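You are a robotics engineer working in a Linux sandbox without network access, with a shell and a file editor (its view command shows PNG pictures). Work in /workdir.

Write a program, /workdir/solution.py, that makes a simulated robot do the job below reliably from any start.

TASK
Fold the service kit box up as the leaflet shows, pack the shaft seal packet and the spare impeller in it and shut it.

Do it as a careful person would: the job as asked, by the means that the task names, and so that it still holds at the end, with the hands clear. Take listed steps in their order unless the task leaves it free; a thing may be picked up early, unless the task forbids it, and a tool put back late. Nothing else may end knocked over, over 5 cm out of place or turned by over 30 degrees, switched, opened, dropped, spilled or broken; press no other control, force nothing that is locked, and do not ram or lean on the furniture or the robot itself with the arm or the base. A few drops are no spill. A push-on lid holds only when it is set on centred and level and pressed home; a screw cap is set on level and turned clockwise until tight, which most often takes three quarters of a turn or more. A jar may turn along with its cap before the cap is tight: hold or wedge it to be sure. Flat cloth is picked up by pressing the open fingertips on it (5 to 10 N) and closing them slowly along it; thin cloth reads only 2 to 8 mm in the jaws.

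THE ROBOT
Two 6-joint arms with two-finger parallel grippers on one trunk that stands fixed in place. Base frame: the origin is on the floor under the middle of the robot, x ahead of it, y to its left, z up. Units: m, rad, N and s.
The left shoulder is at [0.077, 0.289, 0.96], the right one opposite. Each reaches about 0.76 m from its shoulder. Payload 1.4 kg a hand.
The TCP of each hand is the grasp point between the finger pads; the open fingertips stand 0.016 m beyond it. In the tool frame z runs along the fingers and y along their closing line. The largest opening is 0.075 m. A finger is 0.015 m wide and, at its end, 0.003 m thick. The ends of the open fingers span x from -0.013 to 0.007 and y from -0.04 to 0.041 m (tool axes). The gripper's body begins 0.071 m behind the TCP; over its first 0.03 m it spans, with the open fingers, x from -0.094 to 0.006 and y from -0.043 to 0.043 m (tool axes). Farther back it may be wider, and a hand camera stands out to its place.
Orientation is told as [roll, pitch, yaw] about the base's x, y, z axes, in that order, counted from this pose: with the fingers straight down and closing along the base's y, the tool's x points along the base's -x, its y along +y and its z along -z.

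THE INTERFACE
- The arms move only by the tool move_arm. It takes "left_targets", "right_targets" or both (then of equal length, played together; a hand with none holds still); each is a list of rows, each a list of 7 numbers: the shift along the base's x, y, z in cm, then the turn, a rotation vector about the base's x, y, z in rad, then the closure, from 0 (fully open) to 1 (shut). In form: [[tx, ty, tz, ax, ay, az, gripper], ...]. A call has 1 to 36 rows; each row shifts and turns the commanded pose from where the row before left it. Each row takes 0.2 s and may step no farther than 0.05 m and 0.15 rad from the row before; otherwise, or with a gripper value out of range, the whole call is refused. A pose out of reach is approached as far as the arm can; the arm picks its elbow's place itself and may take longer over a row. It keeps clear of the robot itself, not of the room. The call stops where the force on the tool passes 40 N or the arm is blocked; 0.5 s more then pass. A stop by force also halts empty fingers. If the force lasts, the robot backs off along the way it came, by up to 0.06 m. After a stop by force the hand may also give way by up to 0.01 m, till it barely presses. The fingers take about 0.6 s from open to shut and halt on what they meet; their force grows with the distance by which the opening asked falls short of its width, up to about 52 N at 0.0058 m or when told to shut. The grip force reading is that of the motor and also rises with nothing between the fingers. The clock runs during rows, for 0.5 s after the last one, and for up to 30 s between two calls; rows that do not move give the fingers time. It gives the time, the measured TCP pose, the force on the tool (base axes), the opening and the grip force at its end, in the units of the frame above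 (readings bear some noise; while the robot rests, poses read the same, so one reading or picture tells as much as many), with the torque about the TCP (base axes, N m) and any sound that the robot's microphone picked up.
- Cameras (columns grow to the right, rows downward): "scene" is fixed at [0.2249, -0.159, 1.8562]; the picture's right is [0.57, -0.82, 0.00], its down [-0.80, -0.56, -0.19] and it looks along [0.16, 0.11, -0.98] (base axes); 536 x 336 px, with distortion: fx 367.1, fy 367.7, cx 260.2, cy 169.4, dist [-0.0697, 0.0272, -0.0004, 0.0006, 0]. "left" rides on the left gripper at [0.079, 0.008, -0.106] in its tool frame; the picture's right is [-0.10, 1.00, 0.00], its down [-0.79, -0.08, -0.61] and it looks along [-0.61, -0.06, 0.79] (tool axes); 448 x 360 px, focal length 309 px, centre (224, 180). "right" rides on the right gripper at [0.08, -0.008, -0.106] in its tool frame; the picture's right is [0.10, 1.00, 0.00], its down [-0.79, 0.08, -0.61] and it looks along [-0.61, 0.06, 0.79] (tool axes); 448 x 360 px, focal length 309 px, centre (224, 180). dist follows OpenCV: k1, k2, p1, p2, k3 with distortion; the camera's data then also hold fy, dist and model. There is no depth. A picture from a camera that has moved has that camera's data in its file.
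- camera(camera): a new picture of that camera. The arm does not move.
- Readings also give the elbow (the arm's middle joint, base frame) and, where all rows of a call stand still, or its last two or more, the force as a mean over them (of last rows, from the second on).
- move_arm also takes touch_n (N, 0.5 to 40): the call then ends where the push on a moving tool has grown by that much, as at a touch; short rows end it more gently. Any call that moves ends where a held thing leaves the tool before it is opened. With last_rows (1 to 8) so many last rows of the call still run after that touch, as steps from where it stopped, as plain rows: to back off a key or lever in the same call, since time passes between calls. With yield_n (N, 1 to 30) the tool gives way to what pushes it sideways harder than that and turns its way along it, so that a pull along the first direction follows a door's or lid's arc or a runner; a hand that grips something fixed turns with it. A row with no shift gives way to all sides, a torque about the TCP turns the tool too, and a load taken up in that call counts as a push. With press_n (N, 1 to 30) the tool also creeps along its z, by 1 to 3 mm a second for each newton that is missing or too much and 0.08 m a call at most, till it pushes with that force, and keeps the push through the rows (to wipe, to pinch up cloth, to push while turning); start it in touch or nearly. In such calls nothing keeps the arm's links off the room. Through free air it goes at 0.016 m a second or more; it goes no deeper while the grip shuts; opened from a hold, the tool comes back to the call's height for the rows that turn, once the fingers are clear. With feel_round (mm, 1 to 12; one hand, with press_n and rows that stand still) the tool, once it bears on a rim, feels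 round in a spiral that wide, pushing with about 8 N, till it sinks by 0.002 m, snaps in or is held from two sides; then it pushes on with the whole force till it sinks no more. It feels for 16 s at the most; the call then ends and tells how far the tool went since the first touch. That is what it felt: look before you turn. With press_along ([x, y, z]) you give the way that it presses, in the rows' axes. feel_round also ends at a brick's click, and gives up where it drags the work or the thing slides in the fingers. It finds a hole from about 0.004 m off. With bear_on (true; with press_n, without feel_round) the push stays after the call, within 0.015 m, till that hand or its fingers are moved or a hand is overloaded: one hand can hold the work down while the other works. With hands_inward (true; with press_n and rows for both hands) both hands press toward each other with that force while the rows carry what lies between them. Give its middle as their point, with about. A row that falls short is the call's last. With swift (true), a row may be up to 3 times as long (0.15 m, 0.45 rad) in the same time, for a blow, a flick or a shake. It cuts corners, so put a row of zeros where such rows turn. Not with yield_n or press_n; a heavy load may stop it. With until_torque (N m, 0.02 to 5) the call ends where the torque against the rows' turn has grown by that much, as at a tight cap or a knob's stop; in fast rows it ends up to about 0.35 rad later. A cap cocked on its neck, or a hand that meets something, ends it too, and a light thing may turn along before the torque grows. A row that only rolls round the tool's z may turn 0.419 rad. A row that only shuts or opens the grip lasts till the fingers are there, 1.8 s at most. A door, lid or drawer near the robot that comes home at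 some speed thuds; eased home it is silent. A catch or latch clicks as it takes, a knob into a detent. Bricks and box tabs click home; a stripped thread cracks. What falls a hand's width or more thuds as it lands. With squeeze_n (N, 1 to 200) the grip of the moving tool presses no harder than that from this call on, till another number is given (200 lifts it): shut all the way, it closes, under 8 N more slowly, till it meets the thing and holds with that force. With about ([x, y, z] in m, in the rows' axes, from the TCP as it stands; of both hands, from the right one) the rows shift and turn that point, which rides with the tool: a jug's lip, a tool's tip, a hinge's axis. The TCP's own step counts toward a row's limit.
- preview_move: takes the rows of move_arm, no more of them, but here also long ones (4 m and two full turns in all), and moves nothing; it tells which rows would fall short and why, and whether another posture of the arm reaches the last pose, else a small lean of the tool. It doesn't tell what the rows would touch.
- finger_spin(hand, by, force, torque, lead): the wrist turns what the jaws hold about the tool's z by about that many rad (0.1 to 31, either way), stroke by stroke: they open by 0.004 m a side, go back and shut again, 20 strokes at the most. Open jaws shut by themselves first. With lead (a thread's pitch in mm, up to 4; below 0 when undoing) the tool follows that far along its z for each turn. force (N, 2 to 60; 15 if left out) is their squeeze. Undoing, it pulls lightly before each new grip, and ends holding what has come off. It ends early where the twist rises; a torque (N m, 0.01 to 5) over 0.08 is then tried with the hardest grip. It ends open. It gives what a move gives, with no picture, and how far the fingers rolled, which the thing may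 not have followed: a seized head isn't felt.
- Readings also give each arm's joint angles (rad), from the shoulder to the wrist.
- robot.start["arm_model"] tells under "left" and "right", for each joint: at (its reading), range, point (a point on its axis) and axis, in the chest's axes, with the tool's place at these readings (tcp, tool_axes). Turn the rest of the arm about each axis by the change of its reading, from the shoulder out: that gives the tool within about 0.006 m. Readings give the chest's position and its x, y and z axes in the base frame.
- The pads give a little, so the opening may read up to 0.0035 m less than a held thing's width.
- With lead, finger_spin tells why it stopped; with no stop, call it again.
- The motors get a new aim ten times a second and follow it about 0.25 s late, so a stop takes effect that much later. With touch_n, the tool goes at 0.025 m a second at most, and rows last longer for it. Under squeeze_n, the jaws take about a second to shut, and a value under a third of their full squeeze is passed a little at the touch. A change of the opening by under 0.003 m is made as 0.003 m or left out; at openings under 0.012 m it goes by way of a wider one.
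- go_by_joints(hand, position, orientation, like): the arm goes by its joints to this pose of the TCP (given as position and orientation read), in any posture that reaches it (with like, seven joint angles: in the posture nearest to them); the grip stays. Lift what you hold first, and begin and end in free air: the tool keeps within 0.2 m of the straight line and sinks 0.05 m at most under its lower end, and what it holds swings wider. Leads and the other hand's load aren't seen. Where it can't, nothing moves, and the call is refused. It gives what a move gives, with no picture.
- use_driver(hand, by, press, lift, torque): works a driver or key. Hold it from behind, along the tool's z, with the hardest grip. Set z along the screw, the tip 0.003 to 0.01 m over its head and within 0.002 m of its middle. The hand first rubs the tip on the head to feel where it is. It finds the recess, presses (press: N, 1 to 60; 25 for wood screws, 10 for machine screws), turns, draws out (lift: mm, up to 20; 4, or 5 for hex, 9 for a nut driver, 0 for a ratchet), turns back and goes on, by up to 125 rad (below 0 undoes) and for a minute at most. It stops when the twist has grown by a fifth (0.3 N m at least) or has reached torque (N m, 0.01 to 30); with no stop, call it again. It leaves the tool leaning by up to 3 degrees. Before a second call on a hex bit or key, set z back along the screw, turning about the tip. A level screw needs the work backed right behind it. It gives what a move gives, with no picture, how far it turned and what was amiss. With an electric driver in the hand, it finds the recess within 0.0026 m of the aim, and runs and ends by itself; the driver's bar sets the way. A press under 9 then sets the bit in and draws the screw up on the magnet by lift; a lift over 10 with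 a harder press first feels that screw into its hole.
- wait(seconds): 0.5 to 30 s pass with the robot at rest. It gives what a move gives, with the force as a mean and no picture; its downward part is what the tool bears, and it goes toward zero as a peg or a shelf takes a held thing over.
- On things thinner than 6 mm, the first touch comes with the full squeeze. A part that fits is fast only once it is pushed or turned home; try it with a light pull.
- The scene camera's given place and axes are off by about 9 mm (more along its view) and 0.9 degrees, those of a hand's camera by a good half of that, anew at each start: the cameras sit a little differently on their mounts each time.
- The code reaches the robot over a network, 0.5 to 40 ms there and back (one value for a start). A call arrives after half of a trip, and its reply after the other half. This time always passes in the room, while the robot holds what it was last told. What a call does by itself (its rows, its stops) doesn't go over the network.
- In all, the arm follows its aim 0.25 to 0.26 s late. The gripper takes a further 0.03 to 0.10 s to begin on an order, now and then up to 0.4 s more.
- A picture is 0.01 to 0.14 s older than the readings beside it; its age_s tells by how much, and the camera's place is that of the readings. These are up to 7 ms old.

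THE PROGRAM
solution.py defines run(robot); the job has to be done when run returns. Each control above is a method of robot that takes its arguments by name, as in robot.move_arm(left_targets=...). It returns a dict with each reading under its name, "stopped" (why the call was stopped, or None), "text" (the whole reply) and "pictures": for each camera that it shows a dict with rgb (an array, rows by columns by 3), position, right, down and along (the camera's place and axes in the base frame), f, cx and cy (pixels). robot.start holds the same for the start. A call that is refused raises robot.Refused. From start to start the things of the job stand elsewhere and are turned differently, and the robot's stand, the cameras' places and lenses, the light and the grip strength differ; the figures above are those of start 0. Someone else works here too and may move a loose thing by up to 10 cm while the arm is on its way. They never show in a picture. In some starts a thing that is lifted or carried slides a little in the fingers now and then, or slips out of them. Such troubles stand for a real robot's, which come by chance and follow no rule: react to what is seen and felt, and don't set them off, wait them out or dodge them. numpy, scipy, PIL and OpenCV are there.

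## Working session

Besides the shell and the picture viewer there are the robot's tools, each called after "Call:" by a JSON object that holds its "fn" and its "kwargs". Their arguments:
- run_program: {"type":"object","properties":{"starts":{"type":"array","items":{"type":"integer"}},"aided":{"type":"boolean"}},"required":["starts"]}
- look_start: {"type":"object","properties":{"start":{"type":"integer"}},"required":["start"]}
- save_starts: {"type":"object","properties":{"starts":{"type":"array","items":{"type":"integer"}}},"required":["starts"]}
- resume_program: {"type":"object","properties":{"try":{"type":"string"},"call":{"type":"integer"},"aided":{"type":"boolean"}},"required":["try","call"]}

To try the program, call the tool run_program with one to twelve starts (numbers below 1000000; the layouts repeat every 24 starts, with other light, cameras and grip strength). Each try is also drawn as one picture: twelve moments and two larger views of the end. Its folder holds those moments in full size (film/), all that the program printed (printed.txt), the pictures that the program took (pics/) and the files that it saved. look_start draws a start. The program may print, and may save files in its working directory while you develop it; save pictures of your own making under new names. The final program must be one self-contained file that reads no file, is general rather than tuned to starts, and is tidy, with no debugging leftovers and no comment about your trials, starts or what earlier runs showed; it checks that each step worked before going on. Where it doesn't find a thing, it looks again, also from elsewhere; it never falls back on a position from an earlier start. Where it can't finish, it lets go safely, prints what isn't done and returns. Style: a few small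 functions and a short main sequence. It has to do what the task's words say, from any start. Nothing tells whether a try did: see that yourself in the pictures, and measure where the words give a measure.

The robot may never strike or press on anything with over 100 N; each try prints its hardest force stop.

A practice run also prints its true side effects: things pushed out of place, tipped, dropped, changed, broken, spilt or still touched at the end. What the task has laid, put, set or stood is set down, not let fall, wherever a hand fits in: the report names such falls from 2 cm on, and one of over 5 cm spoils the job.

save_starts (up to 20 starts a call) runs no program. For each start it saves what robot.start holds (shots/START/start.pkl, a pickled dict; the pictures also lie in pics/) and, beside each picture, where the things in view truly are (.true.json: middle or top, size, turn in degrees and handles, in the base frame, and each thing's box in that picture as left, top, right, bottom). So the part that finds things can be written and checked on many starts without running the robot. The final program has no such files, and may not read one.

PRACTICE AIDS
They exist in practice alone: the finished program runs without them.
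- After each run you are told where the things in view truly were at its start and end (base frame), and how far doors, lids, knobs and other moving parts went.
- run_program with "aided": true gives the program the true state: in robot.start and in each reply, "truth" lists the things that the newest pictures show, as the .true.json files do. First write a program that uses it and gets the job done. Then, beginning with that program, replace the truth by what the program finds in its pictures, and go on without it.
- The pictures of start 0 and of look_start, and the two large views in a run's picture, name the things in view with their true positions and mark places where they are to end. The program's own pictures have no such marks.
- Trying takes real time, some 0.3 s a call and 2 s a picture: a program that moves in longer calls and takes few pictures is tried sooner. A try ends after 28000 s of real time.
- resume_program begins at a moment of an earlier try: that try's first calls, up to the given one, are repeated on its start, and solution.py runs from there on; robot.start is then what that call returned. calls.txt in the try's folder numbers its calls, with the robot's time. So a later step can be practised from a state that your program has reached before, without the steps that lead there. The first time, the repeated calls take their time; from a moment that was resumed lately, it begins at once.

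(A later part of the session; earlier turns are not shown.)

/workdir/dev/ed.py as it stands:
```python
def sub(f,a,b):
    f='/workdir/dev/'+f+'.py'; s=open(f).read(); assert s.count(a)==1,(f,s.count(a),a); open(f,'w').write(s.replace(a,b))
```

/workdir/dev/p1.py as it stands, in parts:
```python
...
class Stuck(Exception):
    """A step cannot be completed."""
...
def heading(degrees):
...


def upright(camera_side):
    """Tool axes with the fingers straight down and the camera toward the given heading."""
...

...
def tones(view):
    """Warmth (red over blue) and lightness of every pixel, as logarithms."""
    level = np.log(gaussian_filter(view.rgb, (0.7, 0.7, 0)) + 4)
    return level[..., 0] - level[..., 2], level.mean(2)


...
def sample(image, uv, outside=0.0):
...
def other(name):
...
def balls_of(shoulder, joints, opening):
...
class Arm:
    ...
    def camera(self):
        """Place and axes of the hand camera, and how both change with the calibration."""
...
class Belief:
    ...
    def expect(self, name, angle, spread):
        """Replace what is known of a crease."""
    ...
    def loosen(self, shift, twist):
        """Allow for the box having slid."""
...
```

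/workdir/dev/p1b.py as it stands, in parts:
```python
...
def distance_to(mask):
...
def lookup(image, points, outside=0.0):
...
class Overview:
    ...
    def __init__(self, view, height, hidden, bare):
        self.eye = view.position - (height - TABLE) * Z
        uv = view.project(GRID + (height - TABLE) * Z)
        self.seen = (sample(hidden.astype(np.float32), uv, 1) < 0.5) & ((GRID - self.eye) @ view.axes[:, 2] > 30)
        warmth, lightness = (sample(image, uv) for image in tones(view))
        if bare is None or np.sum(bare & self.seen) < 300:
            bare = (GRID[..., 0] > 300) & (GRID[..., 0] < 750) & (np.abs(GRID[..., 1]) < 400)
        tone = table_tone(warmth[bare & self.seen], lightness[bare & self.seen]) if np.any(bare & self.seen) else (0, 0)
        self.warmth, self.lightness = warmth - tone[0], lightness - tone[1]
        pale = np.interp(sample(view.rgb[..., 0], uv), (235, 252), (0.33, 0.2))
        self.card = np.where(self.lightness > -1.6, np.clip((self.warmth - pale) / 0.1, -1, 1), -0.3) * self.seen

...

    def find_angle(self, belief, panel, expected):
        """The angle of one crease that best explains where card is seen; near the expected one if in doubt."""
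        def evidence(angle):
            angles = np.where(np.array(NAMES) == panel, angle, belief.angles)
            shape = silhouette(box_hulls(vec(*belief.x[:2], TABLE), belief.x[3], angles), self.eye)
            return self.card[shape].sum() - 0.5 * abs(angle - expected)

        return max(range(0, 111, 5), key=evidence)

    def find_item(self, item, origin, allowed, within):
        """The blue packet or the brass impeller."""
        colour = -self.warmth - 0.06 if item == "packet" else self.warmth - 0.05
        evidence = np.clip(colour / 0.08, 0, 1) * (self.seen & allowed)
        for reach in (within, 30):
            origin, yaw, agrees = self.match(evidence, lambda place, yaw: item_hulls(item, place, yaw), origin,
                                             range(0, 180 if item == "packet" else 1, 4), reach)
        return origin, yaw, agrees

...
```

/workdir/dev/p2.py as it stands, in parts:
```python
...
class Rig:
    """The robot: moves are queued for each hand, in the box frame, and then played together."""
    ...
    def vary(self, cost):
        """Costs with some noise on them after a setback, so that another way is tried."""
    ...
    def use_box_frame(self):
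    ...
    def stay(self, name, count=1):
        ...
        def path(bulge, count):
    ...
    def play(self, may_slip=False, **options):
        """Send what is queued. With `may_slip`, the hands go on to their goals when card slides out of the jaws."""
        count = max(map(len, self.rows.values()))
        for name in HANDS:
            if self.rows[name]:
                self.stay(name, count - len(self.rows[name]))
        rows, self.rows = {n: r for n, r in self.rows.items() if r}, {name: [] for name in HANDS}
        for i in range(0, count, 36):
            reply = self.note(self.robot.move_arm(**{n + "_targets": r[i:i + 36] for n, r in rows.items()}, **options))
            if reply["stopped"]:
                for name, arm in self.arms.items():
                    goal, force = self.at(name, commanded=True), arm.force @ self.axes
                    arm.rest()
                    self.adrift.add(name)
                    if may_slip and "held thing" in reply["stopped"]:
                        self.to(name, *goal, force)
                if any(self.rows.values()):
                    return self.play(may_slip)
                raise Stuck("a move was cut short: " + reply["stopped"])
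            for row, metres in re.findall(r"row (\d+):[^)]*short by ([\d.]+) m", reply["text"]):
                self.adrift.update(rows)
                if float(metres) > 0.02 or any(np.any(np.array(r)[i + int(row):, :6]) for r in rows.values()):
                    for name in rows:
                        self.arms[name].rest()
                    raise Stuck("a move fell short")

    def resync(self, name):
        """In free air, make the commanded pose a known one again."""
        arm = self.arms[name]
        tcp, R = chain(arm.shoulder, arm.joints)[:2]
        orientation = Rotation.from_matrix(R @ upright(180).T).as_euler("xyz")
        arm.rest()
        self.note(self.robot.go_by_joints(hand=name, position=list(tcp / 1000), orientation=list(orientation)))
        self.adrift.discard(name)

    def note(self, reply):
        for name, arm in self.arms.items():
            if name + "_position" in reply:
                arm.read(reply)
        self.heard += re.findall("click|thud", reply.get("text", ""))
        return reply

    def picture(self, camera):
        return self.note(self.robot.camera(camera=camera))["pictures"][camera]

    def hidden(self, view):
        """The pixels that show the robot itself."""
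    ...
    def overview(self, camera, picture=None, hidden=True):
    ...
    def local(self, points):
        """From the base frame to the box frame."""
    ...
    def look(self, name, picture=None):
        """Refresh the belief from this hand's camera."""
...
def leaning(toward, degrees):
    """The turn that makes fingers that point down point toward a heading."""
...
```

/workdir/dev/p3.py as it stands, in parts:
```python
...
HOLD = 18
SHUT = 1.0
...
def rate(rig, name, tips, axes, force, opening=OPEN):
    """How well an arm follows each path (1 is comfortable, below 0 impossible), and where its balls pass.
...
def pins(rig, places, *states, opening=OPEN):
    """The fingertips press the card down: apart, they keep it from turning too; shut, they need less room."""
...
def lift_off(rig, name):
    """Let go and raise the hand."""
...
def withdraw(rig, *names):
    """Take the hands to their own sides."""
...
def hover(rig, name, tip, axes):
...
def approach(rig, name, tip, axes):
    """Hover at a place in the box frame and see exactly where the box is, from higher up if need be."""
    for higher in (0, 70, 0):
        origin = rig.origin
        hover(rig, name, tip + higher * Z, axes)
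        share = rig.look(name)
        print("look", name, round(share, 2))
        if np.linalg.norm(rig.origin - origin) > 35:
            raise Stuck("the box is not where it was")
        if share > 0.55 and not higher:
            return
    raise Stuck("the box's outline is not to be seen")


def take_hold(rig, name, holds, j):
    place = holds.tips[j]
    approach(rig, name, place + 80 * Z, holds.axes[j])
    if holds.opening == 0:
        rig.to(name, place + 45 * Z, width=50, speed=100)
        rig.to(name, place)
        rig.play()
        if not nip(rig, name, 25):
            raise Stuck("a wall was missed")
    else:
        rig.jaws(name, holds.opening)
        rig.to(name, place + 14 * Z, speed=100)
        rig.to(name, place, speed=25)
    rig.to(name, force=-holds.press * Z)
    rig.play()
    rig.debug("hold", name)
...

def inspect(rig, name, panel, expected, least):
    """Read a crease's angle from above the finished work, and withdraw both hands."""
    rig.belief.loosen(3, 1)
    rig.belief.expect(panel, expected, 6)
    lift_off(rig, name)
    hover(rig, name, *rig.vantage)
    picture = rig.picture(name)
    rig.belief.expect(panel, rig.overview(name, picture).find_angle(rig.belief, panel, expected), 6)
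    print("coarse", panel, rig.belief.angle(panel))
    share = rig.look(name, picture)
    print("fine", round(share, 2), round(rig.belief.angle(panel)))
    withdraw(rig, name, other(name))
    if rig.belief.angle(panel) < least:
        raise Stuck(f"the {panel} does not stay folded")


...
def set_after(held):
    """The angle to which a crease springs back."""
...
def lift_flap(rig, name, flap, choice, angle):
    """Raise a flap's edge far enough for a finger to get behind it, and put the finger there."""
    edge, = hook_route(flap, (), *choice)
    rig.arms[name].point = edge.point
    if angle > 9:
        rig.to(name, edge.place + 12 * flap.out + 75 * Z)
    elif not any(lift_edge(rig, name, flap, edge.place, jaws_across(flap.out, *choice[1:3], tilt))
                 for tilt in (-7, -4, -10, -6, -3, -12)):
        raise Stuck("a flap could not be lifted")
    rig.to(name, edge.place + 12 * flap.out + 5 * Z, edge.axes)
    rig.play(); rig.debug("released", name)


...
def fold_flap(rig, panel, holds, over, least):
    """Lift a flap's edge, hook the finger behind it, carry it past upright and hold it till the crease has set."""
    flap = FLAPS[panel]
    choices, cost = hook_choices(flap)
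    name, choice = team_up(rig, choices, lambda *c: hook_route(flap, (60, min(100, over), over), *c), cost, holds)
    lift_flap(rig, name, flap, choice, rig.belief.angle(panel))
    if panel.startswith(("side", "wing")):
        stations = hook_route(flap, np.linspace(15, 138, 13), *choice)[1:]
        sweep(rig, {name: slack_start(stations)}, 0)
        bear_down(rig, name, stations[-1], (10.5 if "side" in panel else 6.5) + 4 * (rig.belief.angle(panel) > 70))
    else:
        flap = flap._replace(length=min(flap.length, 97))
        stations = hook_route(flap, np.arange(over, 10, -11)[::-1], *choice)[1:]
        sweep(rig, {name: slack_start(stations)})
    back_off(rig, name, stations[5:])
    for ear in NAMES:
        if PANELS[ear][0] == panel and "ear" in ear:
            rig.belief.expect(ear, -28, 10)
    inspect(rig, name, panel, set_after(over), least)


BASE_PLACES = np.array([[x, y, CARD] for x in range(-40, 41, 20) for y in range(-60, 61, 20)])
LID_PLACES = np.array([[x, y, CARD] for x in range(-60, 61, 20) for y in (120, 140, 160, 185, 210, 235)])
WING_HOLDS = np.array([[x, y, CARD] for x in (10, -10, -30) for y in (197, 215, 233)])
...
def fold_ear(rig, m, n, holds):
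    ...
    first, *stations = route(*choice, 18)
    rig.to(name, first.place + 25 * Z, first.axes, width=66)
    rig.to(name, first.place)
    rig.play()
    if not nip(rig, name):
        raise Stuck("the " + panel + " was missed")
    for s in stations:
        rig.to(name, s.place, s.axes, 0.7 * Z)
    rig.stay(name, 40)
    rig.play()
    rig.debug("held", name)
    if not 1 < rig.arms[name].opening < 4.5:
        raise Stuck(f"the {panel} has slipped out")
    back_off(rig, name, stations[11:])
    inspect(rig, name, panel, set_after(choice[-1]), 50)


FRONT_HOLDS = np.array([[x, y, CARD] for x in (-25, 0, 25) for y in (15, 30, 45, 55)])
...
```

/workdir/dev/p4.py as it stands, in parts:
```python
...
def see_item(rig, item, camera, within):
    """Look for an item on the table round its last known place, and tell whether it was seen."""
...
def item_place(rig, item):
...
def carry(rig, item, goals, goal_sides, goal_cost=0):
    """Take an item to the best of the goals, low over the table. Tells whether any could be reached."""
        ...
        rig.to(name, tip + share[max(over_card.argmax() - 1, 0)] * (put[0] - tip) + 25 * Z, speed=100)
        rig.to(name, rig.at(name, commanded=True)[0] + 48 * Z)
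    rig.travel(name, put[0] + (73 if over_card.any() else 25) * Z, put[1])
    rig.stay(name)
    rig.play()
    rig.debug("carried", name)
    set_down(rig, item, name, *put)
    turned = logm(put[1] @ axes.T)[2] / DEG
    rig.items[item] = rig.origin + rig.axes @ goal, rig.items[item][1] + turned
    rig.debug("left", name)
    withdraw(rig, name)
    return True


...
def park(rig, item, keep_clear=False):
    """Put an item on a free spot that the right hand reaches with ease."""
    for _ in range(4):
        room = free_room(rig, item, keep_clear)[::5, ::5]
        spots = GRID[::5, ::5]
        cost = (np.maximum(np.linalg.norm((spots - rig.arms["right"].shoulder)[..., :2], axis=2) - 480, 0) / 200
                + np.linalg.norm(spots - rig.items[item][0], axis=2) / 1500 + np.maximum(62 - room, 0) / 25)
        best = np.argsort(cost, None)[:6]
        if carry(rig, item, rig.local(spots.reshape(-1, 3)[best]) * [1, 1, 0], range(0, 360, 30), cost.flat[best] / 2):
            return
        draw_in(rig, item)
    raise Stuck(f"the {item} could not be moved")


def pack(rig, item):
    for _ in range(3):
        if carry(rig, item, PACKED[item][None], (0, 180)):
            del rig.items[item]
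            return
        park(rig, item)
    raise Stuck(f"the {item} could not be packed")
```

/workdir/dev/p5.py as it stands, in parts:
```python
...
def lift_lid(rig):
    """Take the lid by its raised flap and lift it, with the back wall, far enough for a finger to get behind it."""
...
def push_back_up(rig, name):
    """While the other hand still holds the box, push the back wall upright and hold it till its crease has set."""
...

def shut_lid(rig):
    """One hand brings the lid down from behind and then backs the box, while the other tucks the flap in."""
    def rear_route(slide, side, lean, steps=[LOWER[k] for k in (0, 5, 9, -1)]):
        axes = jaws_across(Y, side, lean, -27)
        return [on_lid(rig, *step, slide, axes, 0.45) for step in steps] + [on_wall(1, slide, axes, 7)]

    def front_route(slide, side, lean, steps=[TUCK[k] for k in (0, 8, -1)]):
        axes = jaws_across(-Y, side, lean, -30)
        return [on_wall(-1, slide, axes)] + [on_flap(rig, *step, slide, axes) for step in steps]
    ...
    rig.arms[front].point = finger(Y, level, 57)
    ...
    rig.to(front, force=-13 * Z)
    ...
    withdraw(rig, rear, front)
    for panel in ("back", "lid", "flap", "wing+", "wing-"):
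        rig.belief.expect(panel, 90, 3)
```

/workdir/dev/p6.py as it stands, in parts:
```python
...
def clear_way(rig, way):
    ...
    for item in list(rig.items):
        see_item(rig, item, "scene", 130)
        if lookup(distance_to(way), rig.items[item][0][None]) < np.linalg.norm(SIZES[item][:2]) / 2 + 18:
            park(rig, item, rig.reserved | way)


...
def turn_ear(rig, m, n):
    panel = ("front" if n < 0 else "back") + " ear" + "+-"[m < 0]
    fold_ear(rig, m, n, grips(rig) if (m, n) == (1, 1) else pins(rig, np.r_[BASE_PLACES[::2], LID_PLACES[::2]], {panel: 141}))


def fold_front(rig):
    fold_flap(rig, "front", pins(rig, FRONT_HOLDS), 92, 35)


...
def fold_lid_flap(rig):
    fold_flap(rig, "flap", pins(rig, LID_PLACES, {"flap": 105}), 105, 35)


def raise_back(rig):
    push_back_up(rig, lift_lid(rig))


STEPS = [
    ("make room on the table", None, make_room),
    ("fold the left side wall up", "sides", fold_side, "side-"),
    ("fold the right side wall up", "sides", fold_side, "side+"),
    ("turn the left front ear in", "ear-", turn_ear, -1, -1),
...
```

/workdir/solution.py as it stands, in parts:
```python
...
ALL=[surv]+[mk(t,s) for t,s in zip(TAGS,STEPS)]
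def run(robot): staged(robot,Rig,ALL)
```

View /workdir/dev/out/m.png

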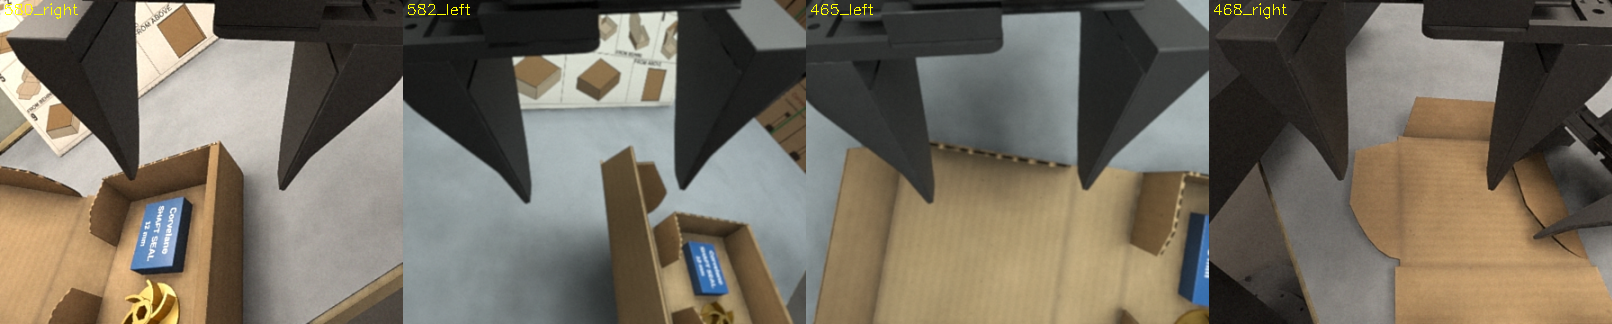

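```bash
cd /workdir; cp dev/p[1-6]*.py dev/snap/; cat > dev/e1.py <<'E'
from ed import sub
# --- approach
sub('p3','''    for higher in (0, 70, 0):
        origin = rig.origin
        hover(rig, name, tip + higher * Z, axes)
        share = rig.look(name)
        print("look", name, round(share, 2))
        if np.linalg.norm(rig.origin - origin) > 35:
            raise Stuck("the box is not where it was")
        if share > 0.55 and not higher:
            return
    raise Stuck("the box's outline is not to be seen")
''','''    origin = rig.origin
    for higher in (0, 70):
        hover(rig, name, tip + higher * Z, axes)
        share = rig.look(name)
        print("look", name, round(share, 2))
        if share > 0.55:
            break
    else:
        raise Stuck("the box's outline is not to be seen")
    if np.linalg.norm(rig.origin - origin) > 35:
        raise Stuck("the box is not where it was")
    if higher:
        hover(rig, name, tip, axes)


def peer(rig, place, distance, sides):
    """Hover near a place, with a camera on one of its sides and turned toward it. Returns the hand."""
    choices = list(product(sides, (0, 12, 24)))
    tips = np.array([place + distance * heading(side) for side, _ in choices])
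    axes = np.array([leaning(side, -lean) @ upright(side) for side, lean in choices])
    scores = np.array([rate(rig, name, tips[:, None], axes[:, None], np.zeros((1, 3)))[0] for name in HANDS])
    hand, i = np.unravel_index(rig.vary(scores).argmax(), scores.shape)
    withdraw(rig, HANDS[1 - hand])
    hover(rig, HANDS[hand], tips[i], axes[i])
    return HANDS[hand]
''')
sub('p3','''def inspect(rig, name, panel, expected, least):
    """Read a crease's angle from above the finished work, and withdraw both hands."""
    rig.belief.loosen(3, 1)
    rig.belief.expect(panel, expected, 6)
    lift_off(rig, name)
    hover(rig, name, *rig.vantage)
    picture = rig.picture(name)
    rig.belief.expect(panel, rig.overview(name, picture).find_angle(rig.belief, panel, expected), 6)
    print("coarse", panel, rig.belief.angle(panel))
    share = rig.look(name, picture)
    print("fine", round(share, 2), round(rig.belief.angle(panel)))
    withdraw(rig, name, other(name))
''','''def measure(rig, name, panel):
    """Read a crease's angle in this hand's picture. Returns the share of the box's outline that agrees."""
    picture = rig.picture(name)
    rig.belief.loosen(3, 1)
    rig.belief.expect(panel, rig.overview(name, picture).find_angle(rig.belief, panel), 6)
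    coarse = rig.belief.angle(panel)
    share = rig.look(name, picture)
    print("measure", panel, coarse, round(share, 2), round(rig.belief.angle(panel)))
    return share


def inspect(rig, name, panel, expected, least):
    """Check a crease from above the finished work, and withdraw both hands."""
    rig.belief.expect(panel, expected, 6)
    lift_off(rig, name)
    hover(rig, name, *rig.vantage)
    measure(rig, name, panel)
    withdraw(rig, name, other(name))
''')
sub('p1b','''    def find_angle(self, belief, panel, expected):''','''    def find_angle(self, belief, panel):''')
sub('p1b','abs(angle - expected)','abs(angle - belief.angle(panel))')
sub('p3','    if angle > 9:\n','    if angle > 35:\n')
sub('p3','''    for ear in NAMES:
        if PANELS[ear][0] == panel and "ear" in ear:
            rig.belief.expect(ear, -28, 10)
''','''    for child in NAMES:
        if PANELS[child][0] == panel:
            rig.belief.expect(child, -28 if "ear" in child else 24, 8)
''')
sub('p3','for y in (120, 140, 160, 185, 210, 235)])','for y in (165, 185, 210, 235)])')
sub('p3','''    rig.stay(name, 40)
    rig.play()
    rig.debug("held", name)
    if not 1 < rig.arms[name].opening < 4.5:
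        raise Stuck(f"the {panel} has slipped out")
''','''    rig.stay(name, 40)
    rig.play(may_slip=True)
    rig.debug("held", name)
''')
sub('p6','pins(rig, FRONT_HOLDS), 92, 35)','pins(rig, FRONT_HOLDS), 92, 22)')
sub('p6','''    fold_flap(rig, "flap", pins(rig, LID_PLACES, {"flap": 105}), 105, 35)''','''    holds = pins(rig, LID_PLACES, {"flap": 105})
    foremost = holds.tips[:, 1] + OPEN / 2 * np.abs(holds.axes[:, 1, 1])
    fold_flap(rig, "flap", holds._replace(cost=holds.cost + np.maximum(190 - foremost, 0) / 40), 105, 40)''')
sub('p6','np.r_[BASE_PLACES[::2], LID_PLACES[::2]]','np.r_[BASE_PLACES[::2], LID_PLACES]')
# --- refusals
sub('p2','''            reply = self.note(self.robot.move_arm(**{n + "_targets": r[i:i + 36] for n, r in rows.items()}, **options))
''','''            reply = self.call("move_arm", **{n + "_targets": r[i:i + 36] for n, r in rows.items()}, **options)
''')
sub('p2','''        self.note(self.robot.go_by_joints(hand=name, position=list(tcp / 1000), orientation=list(orientation)))
        self.adrift.discard(name)

''','''        self.adrift.discard(name)
        self.call("go_by_joints", hand=name, position=list(tcp / 1000), orientation=list(orientation))

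    def call(self, control, **arguments):
        try:
            return self.note(getattr(self.robot, control)(**arguments))
        except self.robot.Refused as refusal:
            for name, arm in self.arms.items():
                arm.rest()
                self.adrift.add(name)
            raise Stuck(f"a call was refused: {refusal}")

''')
sub('p2','self.note(self.robot.camera(camera=camera))["pictures"]','self.call("camera", camera=camera)["pictures"]')
# --- items
sub('p1','''    """Warmth (red over blue) and lightness of every pixel, as logarithms."""
    level = np.log(gaussian_filter(view.rgb, (0.7, 0.7, 0)) + 4)
    return level[..., 0] - level[..., 2], level.mean(2)''','''    """Warmth (red over blue), lightness and yellowness (green over both) of every pixel, as logarithms."""
    red, green, blue = np.moveaxis(np.log(gaussian_filter(view.rgb, (0.7, 0.7, 0)) + 4), -1, 0)
    return red - blue, (red + green + blue) / 3, green - (red + blue) / 2''')
sub('p1b','warmth, lightness = (sample(image, uv) for image in tones(view))','warmth, lightness, self.yellowness = (sample(image, uv) for image in tones(view))')
sub('p1b','''    def find_item(self, item, origin, allowed, within):
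        """The blue packet or the brass impeller."""
        colour = -self.warmth - 0.06 if item == "packet" else self.warmth - 0.05
''','''    def find_item(self, item, origin, allowed, within, on_card=False):
        """The blue packet or the brass impeller."""
        colour = -self.warmth - 0.06 if item == "packet" else self.warmth - 0.05
        if on_card and item == "impeller":
            colour = self.yellowness - np.median(self.yellowness[self.card >= self.card.max()]) - 0.05
''')
sub('p4','''    rig.items[item] = rig.origin + rig.axes @ goal, rig.items[item][1] + turned
    rig.debug("left", name)
    withdraw(rig, name)
    return True
''','''    rig.items[item] = rig.origin + rig.axes @ goal, rig.items[item][1] + turned
    rig.debug("left", name)
    return True
''')
sub('p4','''range(0, 360, 30), cost.flat[best] / 2):
            return
''','''range(0, 360, 30), cost.flat[best] / 2):
            return withdraw(rig, *HANDS)
''')
sub('p4','''def pack(rig, item):
    for _ in range(3):
        if carry(rig, item, PACKED[item][None], (0, 180)):
            del rig.items[item]
            return
        park(rig, item)
    raise Stuck(f"the {item} could not be packed")
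''','''def lies_in_box(rig, item):
    name = peer(rig, PACKED[item] + 110 * Z, -10, (0, 150, 180, 210))
    floor = (np.abs(rig.local(GRID)[..., :2]) < (SIDE, END)).all(-1)
    place, _, agrees = rig.overview(name).find_item(item, rig.origin, floor, 80, on_card=True)
    print("inside", item, name, rig.local(place), round(agrees, 2))
    withdraw(rig, name)
    return agrees > 0.35


def pack(rig, item):
    """Set an item down in the box, unless it has slipped into it already."""
    if not (rig.retries and lies_in_box(rig, item)):
        if not carry(rig, item, PACKED[item][None], (0, 180)):
            park(rig, item)
            carry(rig, item, PACKED[item][None], (0, 180))
        if not lies_in_box(rig, item):
            raise Stuck(f"the {item} is not in the box")
    del rig.items[item]
''')
sub('p6','''        see_item(rig, item, "scene", 130)
        if lookup(distance_to(way)''','''        if np.linalg.norm(item_place(rig, item)) < 75:
            continue
        see_item(rig, item, "scene", 130)
        if lookup(distance_to(way)''')
# --- lid
sub('p5','''    rig.belief.loosen(3, 1)
    rig.belief.expect("back", set_after(90), 6)
''','''    rig.belief.expect("back", 42, 6)
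''')
sub('p6','''    push_back_up(rig, lift_lid(rig))
''','''    push_back_up(rig, lift_lid(rig))
    name = peer(rig, vec(0, 90, 150), 130, (165, 180, 195, 210))
    measure(rig, name, "back")
    withdraw(rig, name)
    if rig.belief.angle("back") < 30:
        raise Stuck("the back wall does not stay up")
''')
sub('p5','''def shut_lid(rig):''','''def tuck_lid(rig):''')
sub('p5','''    for panel in ("back", "lid", "flap", "wing+", "wing-"):
        rig.belief.expect(panel, 90, 3)
''','''

def lid_angle(rig):
    """The slope of the lid as seen from the side, 90 being level."""
    for panel in ("back", "lid", "flap", "wing+", "wing-"):
        rig.belief.expect(panel, 90, 2)
    name = peer(rig, 110 * Z, 110, (0, 165, 180, 195))
    measure(rig, name, "lid")
    withdraw(rig, name)
    return rig.belief.angle("back") + rig.belief.angle("lid") - 90


def press_lid(rig):
    holds = pins(rig, np.array([vec(x, -35, 60) for x in (-30, 0, 30)]), opening=SHUT)
    scores = np.array([rate(rig, name, holds.tips[:, None], holds.axes[:, None], -HOLD * Z[None])[0] for name in HANDS])
    hand, j = np.unravel_index(scores.argmax(), scores.shape)
    take_hold(rig, HANDS[hand], holds, j)
    rig.stay(HANDS[hand], 30)
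    rig.play()
    withdraw(rig, HANDS[hand])


def shut_lid(rig):
    tuck_lid(rig)
    for _ in range(3):
        angle = lid_angle(rig)
        if angle > 85:
            return
        if angle < 65:
            for panel, rest in (("back", 52), ("lid", 52), ("flap", 45)):
                rig.belief.expect(panel, rest, 8)
            raise Stuck("the lid has sprung open")
        press_lid(rig)
    raise Stuck("the lid does not go right down")
''')
E
cd dev; python3 e1.py && cd .. && sed -i 's/def run(robot): staged(robot,Rig,ALL)/def run(robot): staged(robot,Rig,ALL)/' solution.py
cat > dev/dry.py <<'E'
"dry run: python3 dev/dry.py CHECKPOINT stage... ; arms follow their aims exactly"
import sys; sys.path.insert(0,'/workdir/dev'); sys.path.insert(0,'/workdir')
import solution as S, pickle, collections, time
from solution import *
import p3,p4,p5,p6
class Fake:
    n=0; clock=0; T={}; last=collections.defaultdict(lambda:9.0)
def play(g,**o):
    g.secs+=0.5+0.2*max(map(len,g.rows.values()))
    for h,r in g.rows.items():
        r=np.array(r)
        if len(r):
            a,b=np.linalg.norm(r[:,:3],axis=1).max(),np.linalg.norm(r[:,3:6],axis=1).max()
            if a>5 or b>0.15: print('  ROW TOO LONG',h,a,b)
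        arm=g.arms[h]; arm.joints=arm.aim; arm.opening=arm.width if arm.width>0 else 52 if sys._getframe(1).f_globals['__name__']=='p4' else 2.3
    gap=(cdist(*(balls_of(a.shoulder,a.sent,a.opening) for a in g.arms.values()))-RADII-RADII[:,None]).min()
    if gap<15: print('  GAP',round(gap))
    g.rows={h:[] for h in HANDS}; g.heard.append('click')
class OV:
    def find_angle(s,b,p): return b.angle(p)
    def find_item(s,i,o,*a,**k): return o,0,1
Rig.play=play; Rig.picture=lambda g,c:None; Rig.look=lambda g,h,p=None:(g.use_box_frame(),1)[1]; Rig.debug=lambda g,t,*a:t.startswith('SETB') and print(t); Rig.overview=lambda *a:OV()
g=pickle.load(open('/workdir/dev/ck/'+sys.argv[1]+'.pkl','rb'))[0]; g.robot=Fake(); g.secs=0
for h,a in g.arms.items(): a.cal=g.belief.x[g.belief.CAL[h]]
p4.see_item=p6.see_item=lambda *a:True
pr=print
import builtins; builtins.print=lambda *a,**k: None if a and str(a[0]).startswith(('look','measure','inside')) else pr(*a,**k)
for n in sys.argv[2:]:
    t=time.time(); getattr(S,n+'_')(g); print('==',n,round(time.time()-t,1),round(g.secs)); g.secs=0
E
python3 dev/dry.py 111_start21_bm flap wm wp back pk pi shut
```

```text
left [ 1.2  0.7 21.9] (0, 180, 6, -28) hold [-40.  165.    6.5] [ 4.2  4.2 -8.1] [-5.7 -5.7 -5.9]
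== flap 1.0 49
bring wing- [412.3  55.1  26.5] [484.5  -0.1  39.1]
slide left 1.47 [-86.5  48.   26.5] [ 40.  -81.6   0. ] 13
right [ 1.1  0.9 26.1] (0, 0, 0, -28) hold [ 60.  235.    4.2] [-1.8  1.  -9.8] [-8.5  4.9  2.1]
  GAP 5
== wm 1.7 95
left [ 1.2  0.8 23.9] (0, 180, 6, -28) hold [-30. 215.   3.] [ 1.7  0.  -9.8] [ -0. -10.  -0.]
  GAP -5
  GAP 9
== wp 0.9 82
bring back [484.4   0.1  39.1] [420.3  40.   10. ]
slide left 1.44 [-86.5  48.   26.5] [-24.5  71.4   0. ] -29
left [  0.8   0.1 117.2] (0, 180, -12) hold [-86.5  -9.6  26.5] [ 0.   6.4 -7.7] [-0.  -7.7 -6.4]
left 0.95 (0, 180, 0, -27)
== back 0.9 89
carry packet right -26.24 [ 304.2 -291.3    1.6] [-0.  -2.6 -9.7] [32.9  3.   4.6] [-9.7  0.  -2.6]
carry packet right -26.21 [ 304.2 -288.9    0.5] [  0.    0.9 -10. ] [  63.9 -214.4    0.5] [-10.    0.   -0.9]
draw packet right -0.06 [-145.1   88.5    0. ]
carry packet right -26.21 [ 304.2 -288.9    0.5] [  0.    0.9 -10. ] [  63.9 -214.4    0.5] [-10.    0.   -0.9]
draw packet right -0.06 [-145.1   88.5    0. ]
carry packet right -26.21 [ 304.2 -288.9    0.5] [  0.    0.9 -10. ] [  63.9 -214.4    0.5] [-10.    0.   -0.9]
draw packet right -0.06 [-145.1   88.5    0. ]
carry packet right -26.21 [ 304.2 -288.9    0.5] [  0.    0.9 -10. ] [  63.9 -214.4    0.5] [-10.    0.   -0.9]
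draw packet right -0.06 [-145.1   88.5    0. ]
SETBACK the packet could not be movedTraceback (most recent call last):
  File "/workdir/dev/dry.py", line 29, in <module>
    t=time.time(); getattr(S,n+'_')(g); print('==',n,round(time.time()-t,1),round(g.secs)); g.secs=0
                   ~~~~~~~~~~~~~~~~^^^
  File "/workdir/solution.py", line 16, in f
    def f(g): attempt(g,*step[1:])
              ~~~~~~~^^^^^^^^^^^^^
  File "/workdir/dev/p6.py", line 221, in attempt
    find_box_again(rig)
    ~~~~~~~~~~~~~~^^^^^
  File "/workdir/dev/p6.py", line 207, in find_box_again
    place, yaw, agrees = rig.overview("scene").find_box(belief.origin, belief.x[3] + np.arange(-40, 41, 2), belief.angles, 160)
                         ^^^^^^^^^^^^^^^^^^^^^^^^^^^^^^
AttributeError: 'OV' object has no attribute 'find_box'
```

```bash
cd /workdir; sed -i 's/^pr=print/pr=print; p4.draw_in=lambda g,i:g.items.update({i:(vec(600,-200,740),0)})/' dev/dry.py; python3 dev/dry.py 111_start21_bm flap wm wp back pk pi shut | tail -12; sed -i 's/staged(robot,Rig,ALL)/staged(robot,Rig,ALL[:2])/' solution.py
```

```text
== wp 0.9 82
bring back [484.4   0.1  39.1] [420.3  40.   10. ]
slide left 1.44 [-86.5  48.   26.5] [-24.5  71.4   0. ] -29
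left [  0.8   0.1 117.2] (0, 180, -12) hold [-86.5  -9.6  26.5] [ 0.   6.4 -7.7] [-0.  -7.7 -6.4]
left 0.95 (0, 180, 0, -27)
== back 1.1 89
carry packet right -26.24 [ 304.2 -291.3    1.6] [-0.  -2.6 -9.7] [32.9  3.   4.6] [-9.7  0.  -2.6]
carry packet right -26.21 [ 304.2 -288.9    0.5] [  0.    0.9 -10. ] [  63.9 -214.4    0.5] [-10.    0.   -0.9]
carry packet right -2.24 [ 139.1 -268.4    3. ] [ 4.9 -0.9 -8.7] [  63.8 -234.1    3. ] [-8.7  0.  -5. ]
carry packet right -2.24 [ 139.1 -268.4    3. ] [ 4.9 -0.9 -8.7] [  63.8 -234.1    3. ] [-8.7  0.  -5. ]
carry packet right -2.24 [ 139.1 -268.4    3. ] [ 4.9 -0.9 -8.7] [  63.8 -234.1    3. ] [-8.7  0.  -5. ]
SETBACK the packet could not be moved
Traceback (most recent call last):
  File "/workdir/dev/dry.py", line 29, in <module>
    t=time.time(); getattr(S,n+'_')(g); print('==',n,round(time.time()-t,1),round(g.secs)); g.secs=0
                   ~~~~~~~~~~~~~~~~^^^
  File "/workdir/solution.py", line 16, in f
    def f(g): attempt(g,*step[1:])
              ~~~~~~~^^^^^^^^^^^^^
  File "/workdir/dev/p6.py", line 221, in attempt
    find_box_again(rig)
    ~~~~~~~~~~~~~~^^^^^
  File "/workdir/dev/p6.py", line 207, in find_box_again
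    place, yaw, agrees = rig.overview("scene").find_box(belief.origin, belief.x[3] + np.arange(-40, 41, 2), belief.angles, 160)
                         ^^^^^^^^^^^^^^^^^^^^^^^^^^^^^^
AttributeError: 'OV' object has no attribute 'find_box'
```

```bash
cd /workdir; sed -i 's/vec(600,-200,740)/vec(520,-260,740)/' dev/dry.py; python3 dev/dry.py 111_start21_bm flap wm wp back pk pi shut | tail -9; (for i in $(seq 1 40); do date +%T; top -bn1 | head -14 | tail -8; sleep 10; done > dev/out/top.txt 2>&1 &)
```

```text
carry packet right 1.1 [  61.7 -234.1    1.6] [ 2.6 -0.  -9.7] [32.9  3.   4.6] [-9.7  0.  -2.6]
carry packet right 1.1 [  61.7 -234.1    1.6] [ 2.6 -0.  -9.7] [32.9  3.   4.6] [-9.7  0.  -2.6]
== pk 0.9 36
carry impeller right 1.01 [ 164.4 -304.1    2.5] [ 4.2 -0.  -9.1] [-37.7   3.    5.5] [-9.1  0.  -4.2]
carry impeller right 1.01 [ 164.4 -304.1    2.5] [ 4.2 -0.  -9.1] [-37.7   3.    5.5] [-9.1  0.  -4.2]
== pi 0.5 22
left 0.94 (0, 180, 0)
right 0.97 (0, 0, 0)
== shut 0.6 83
```

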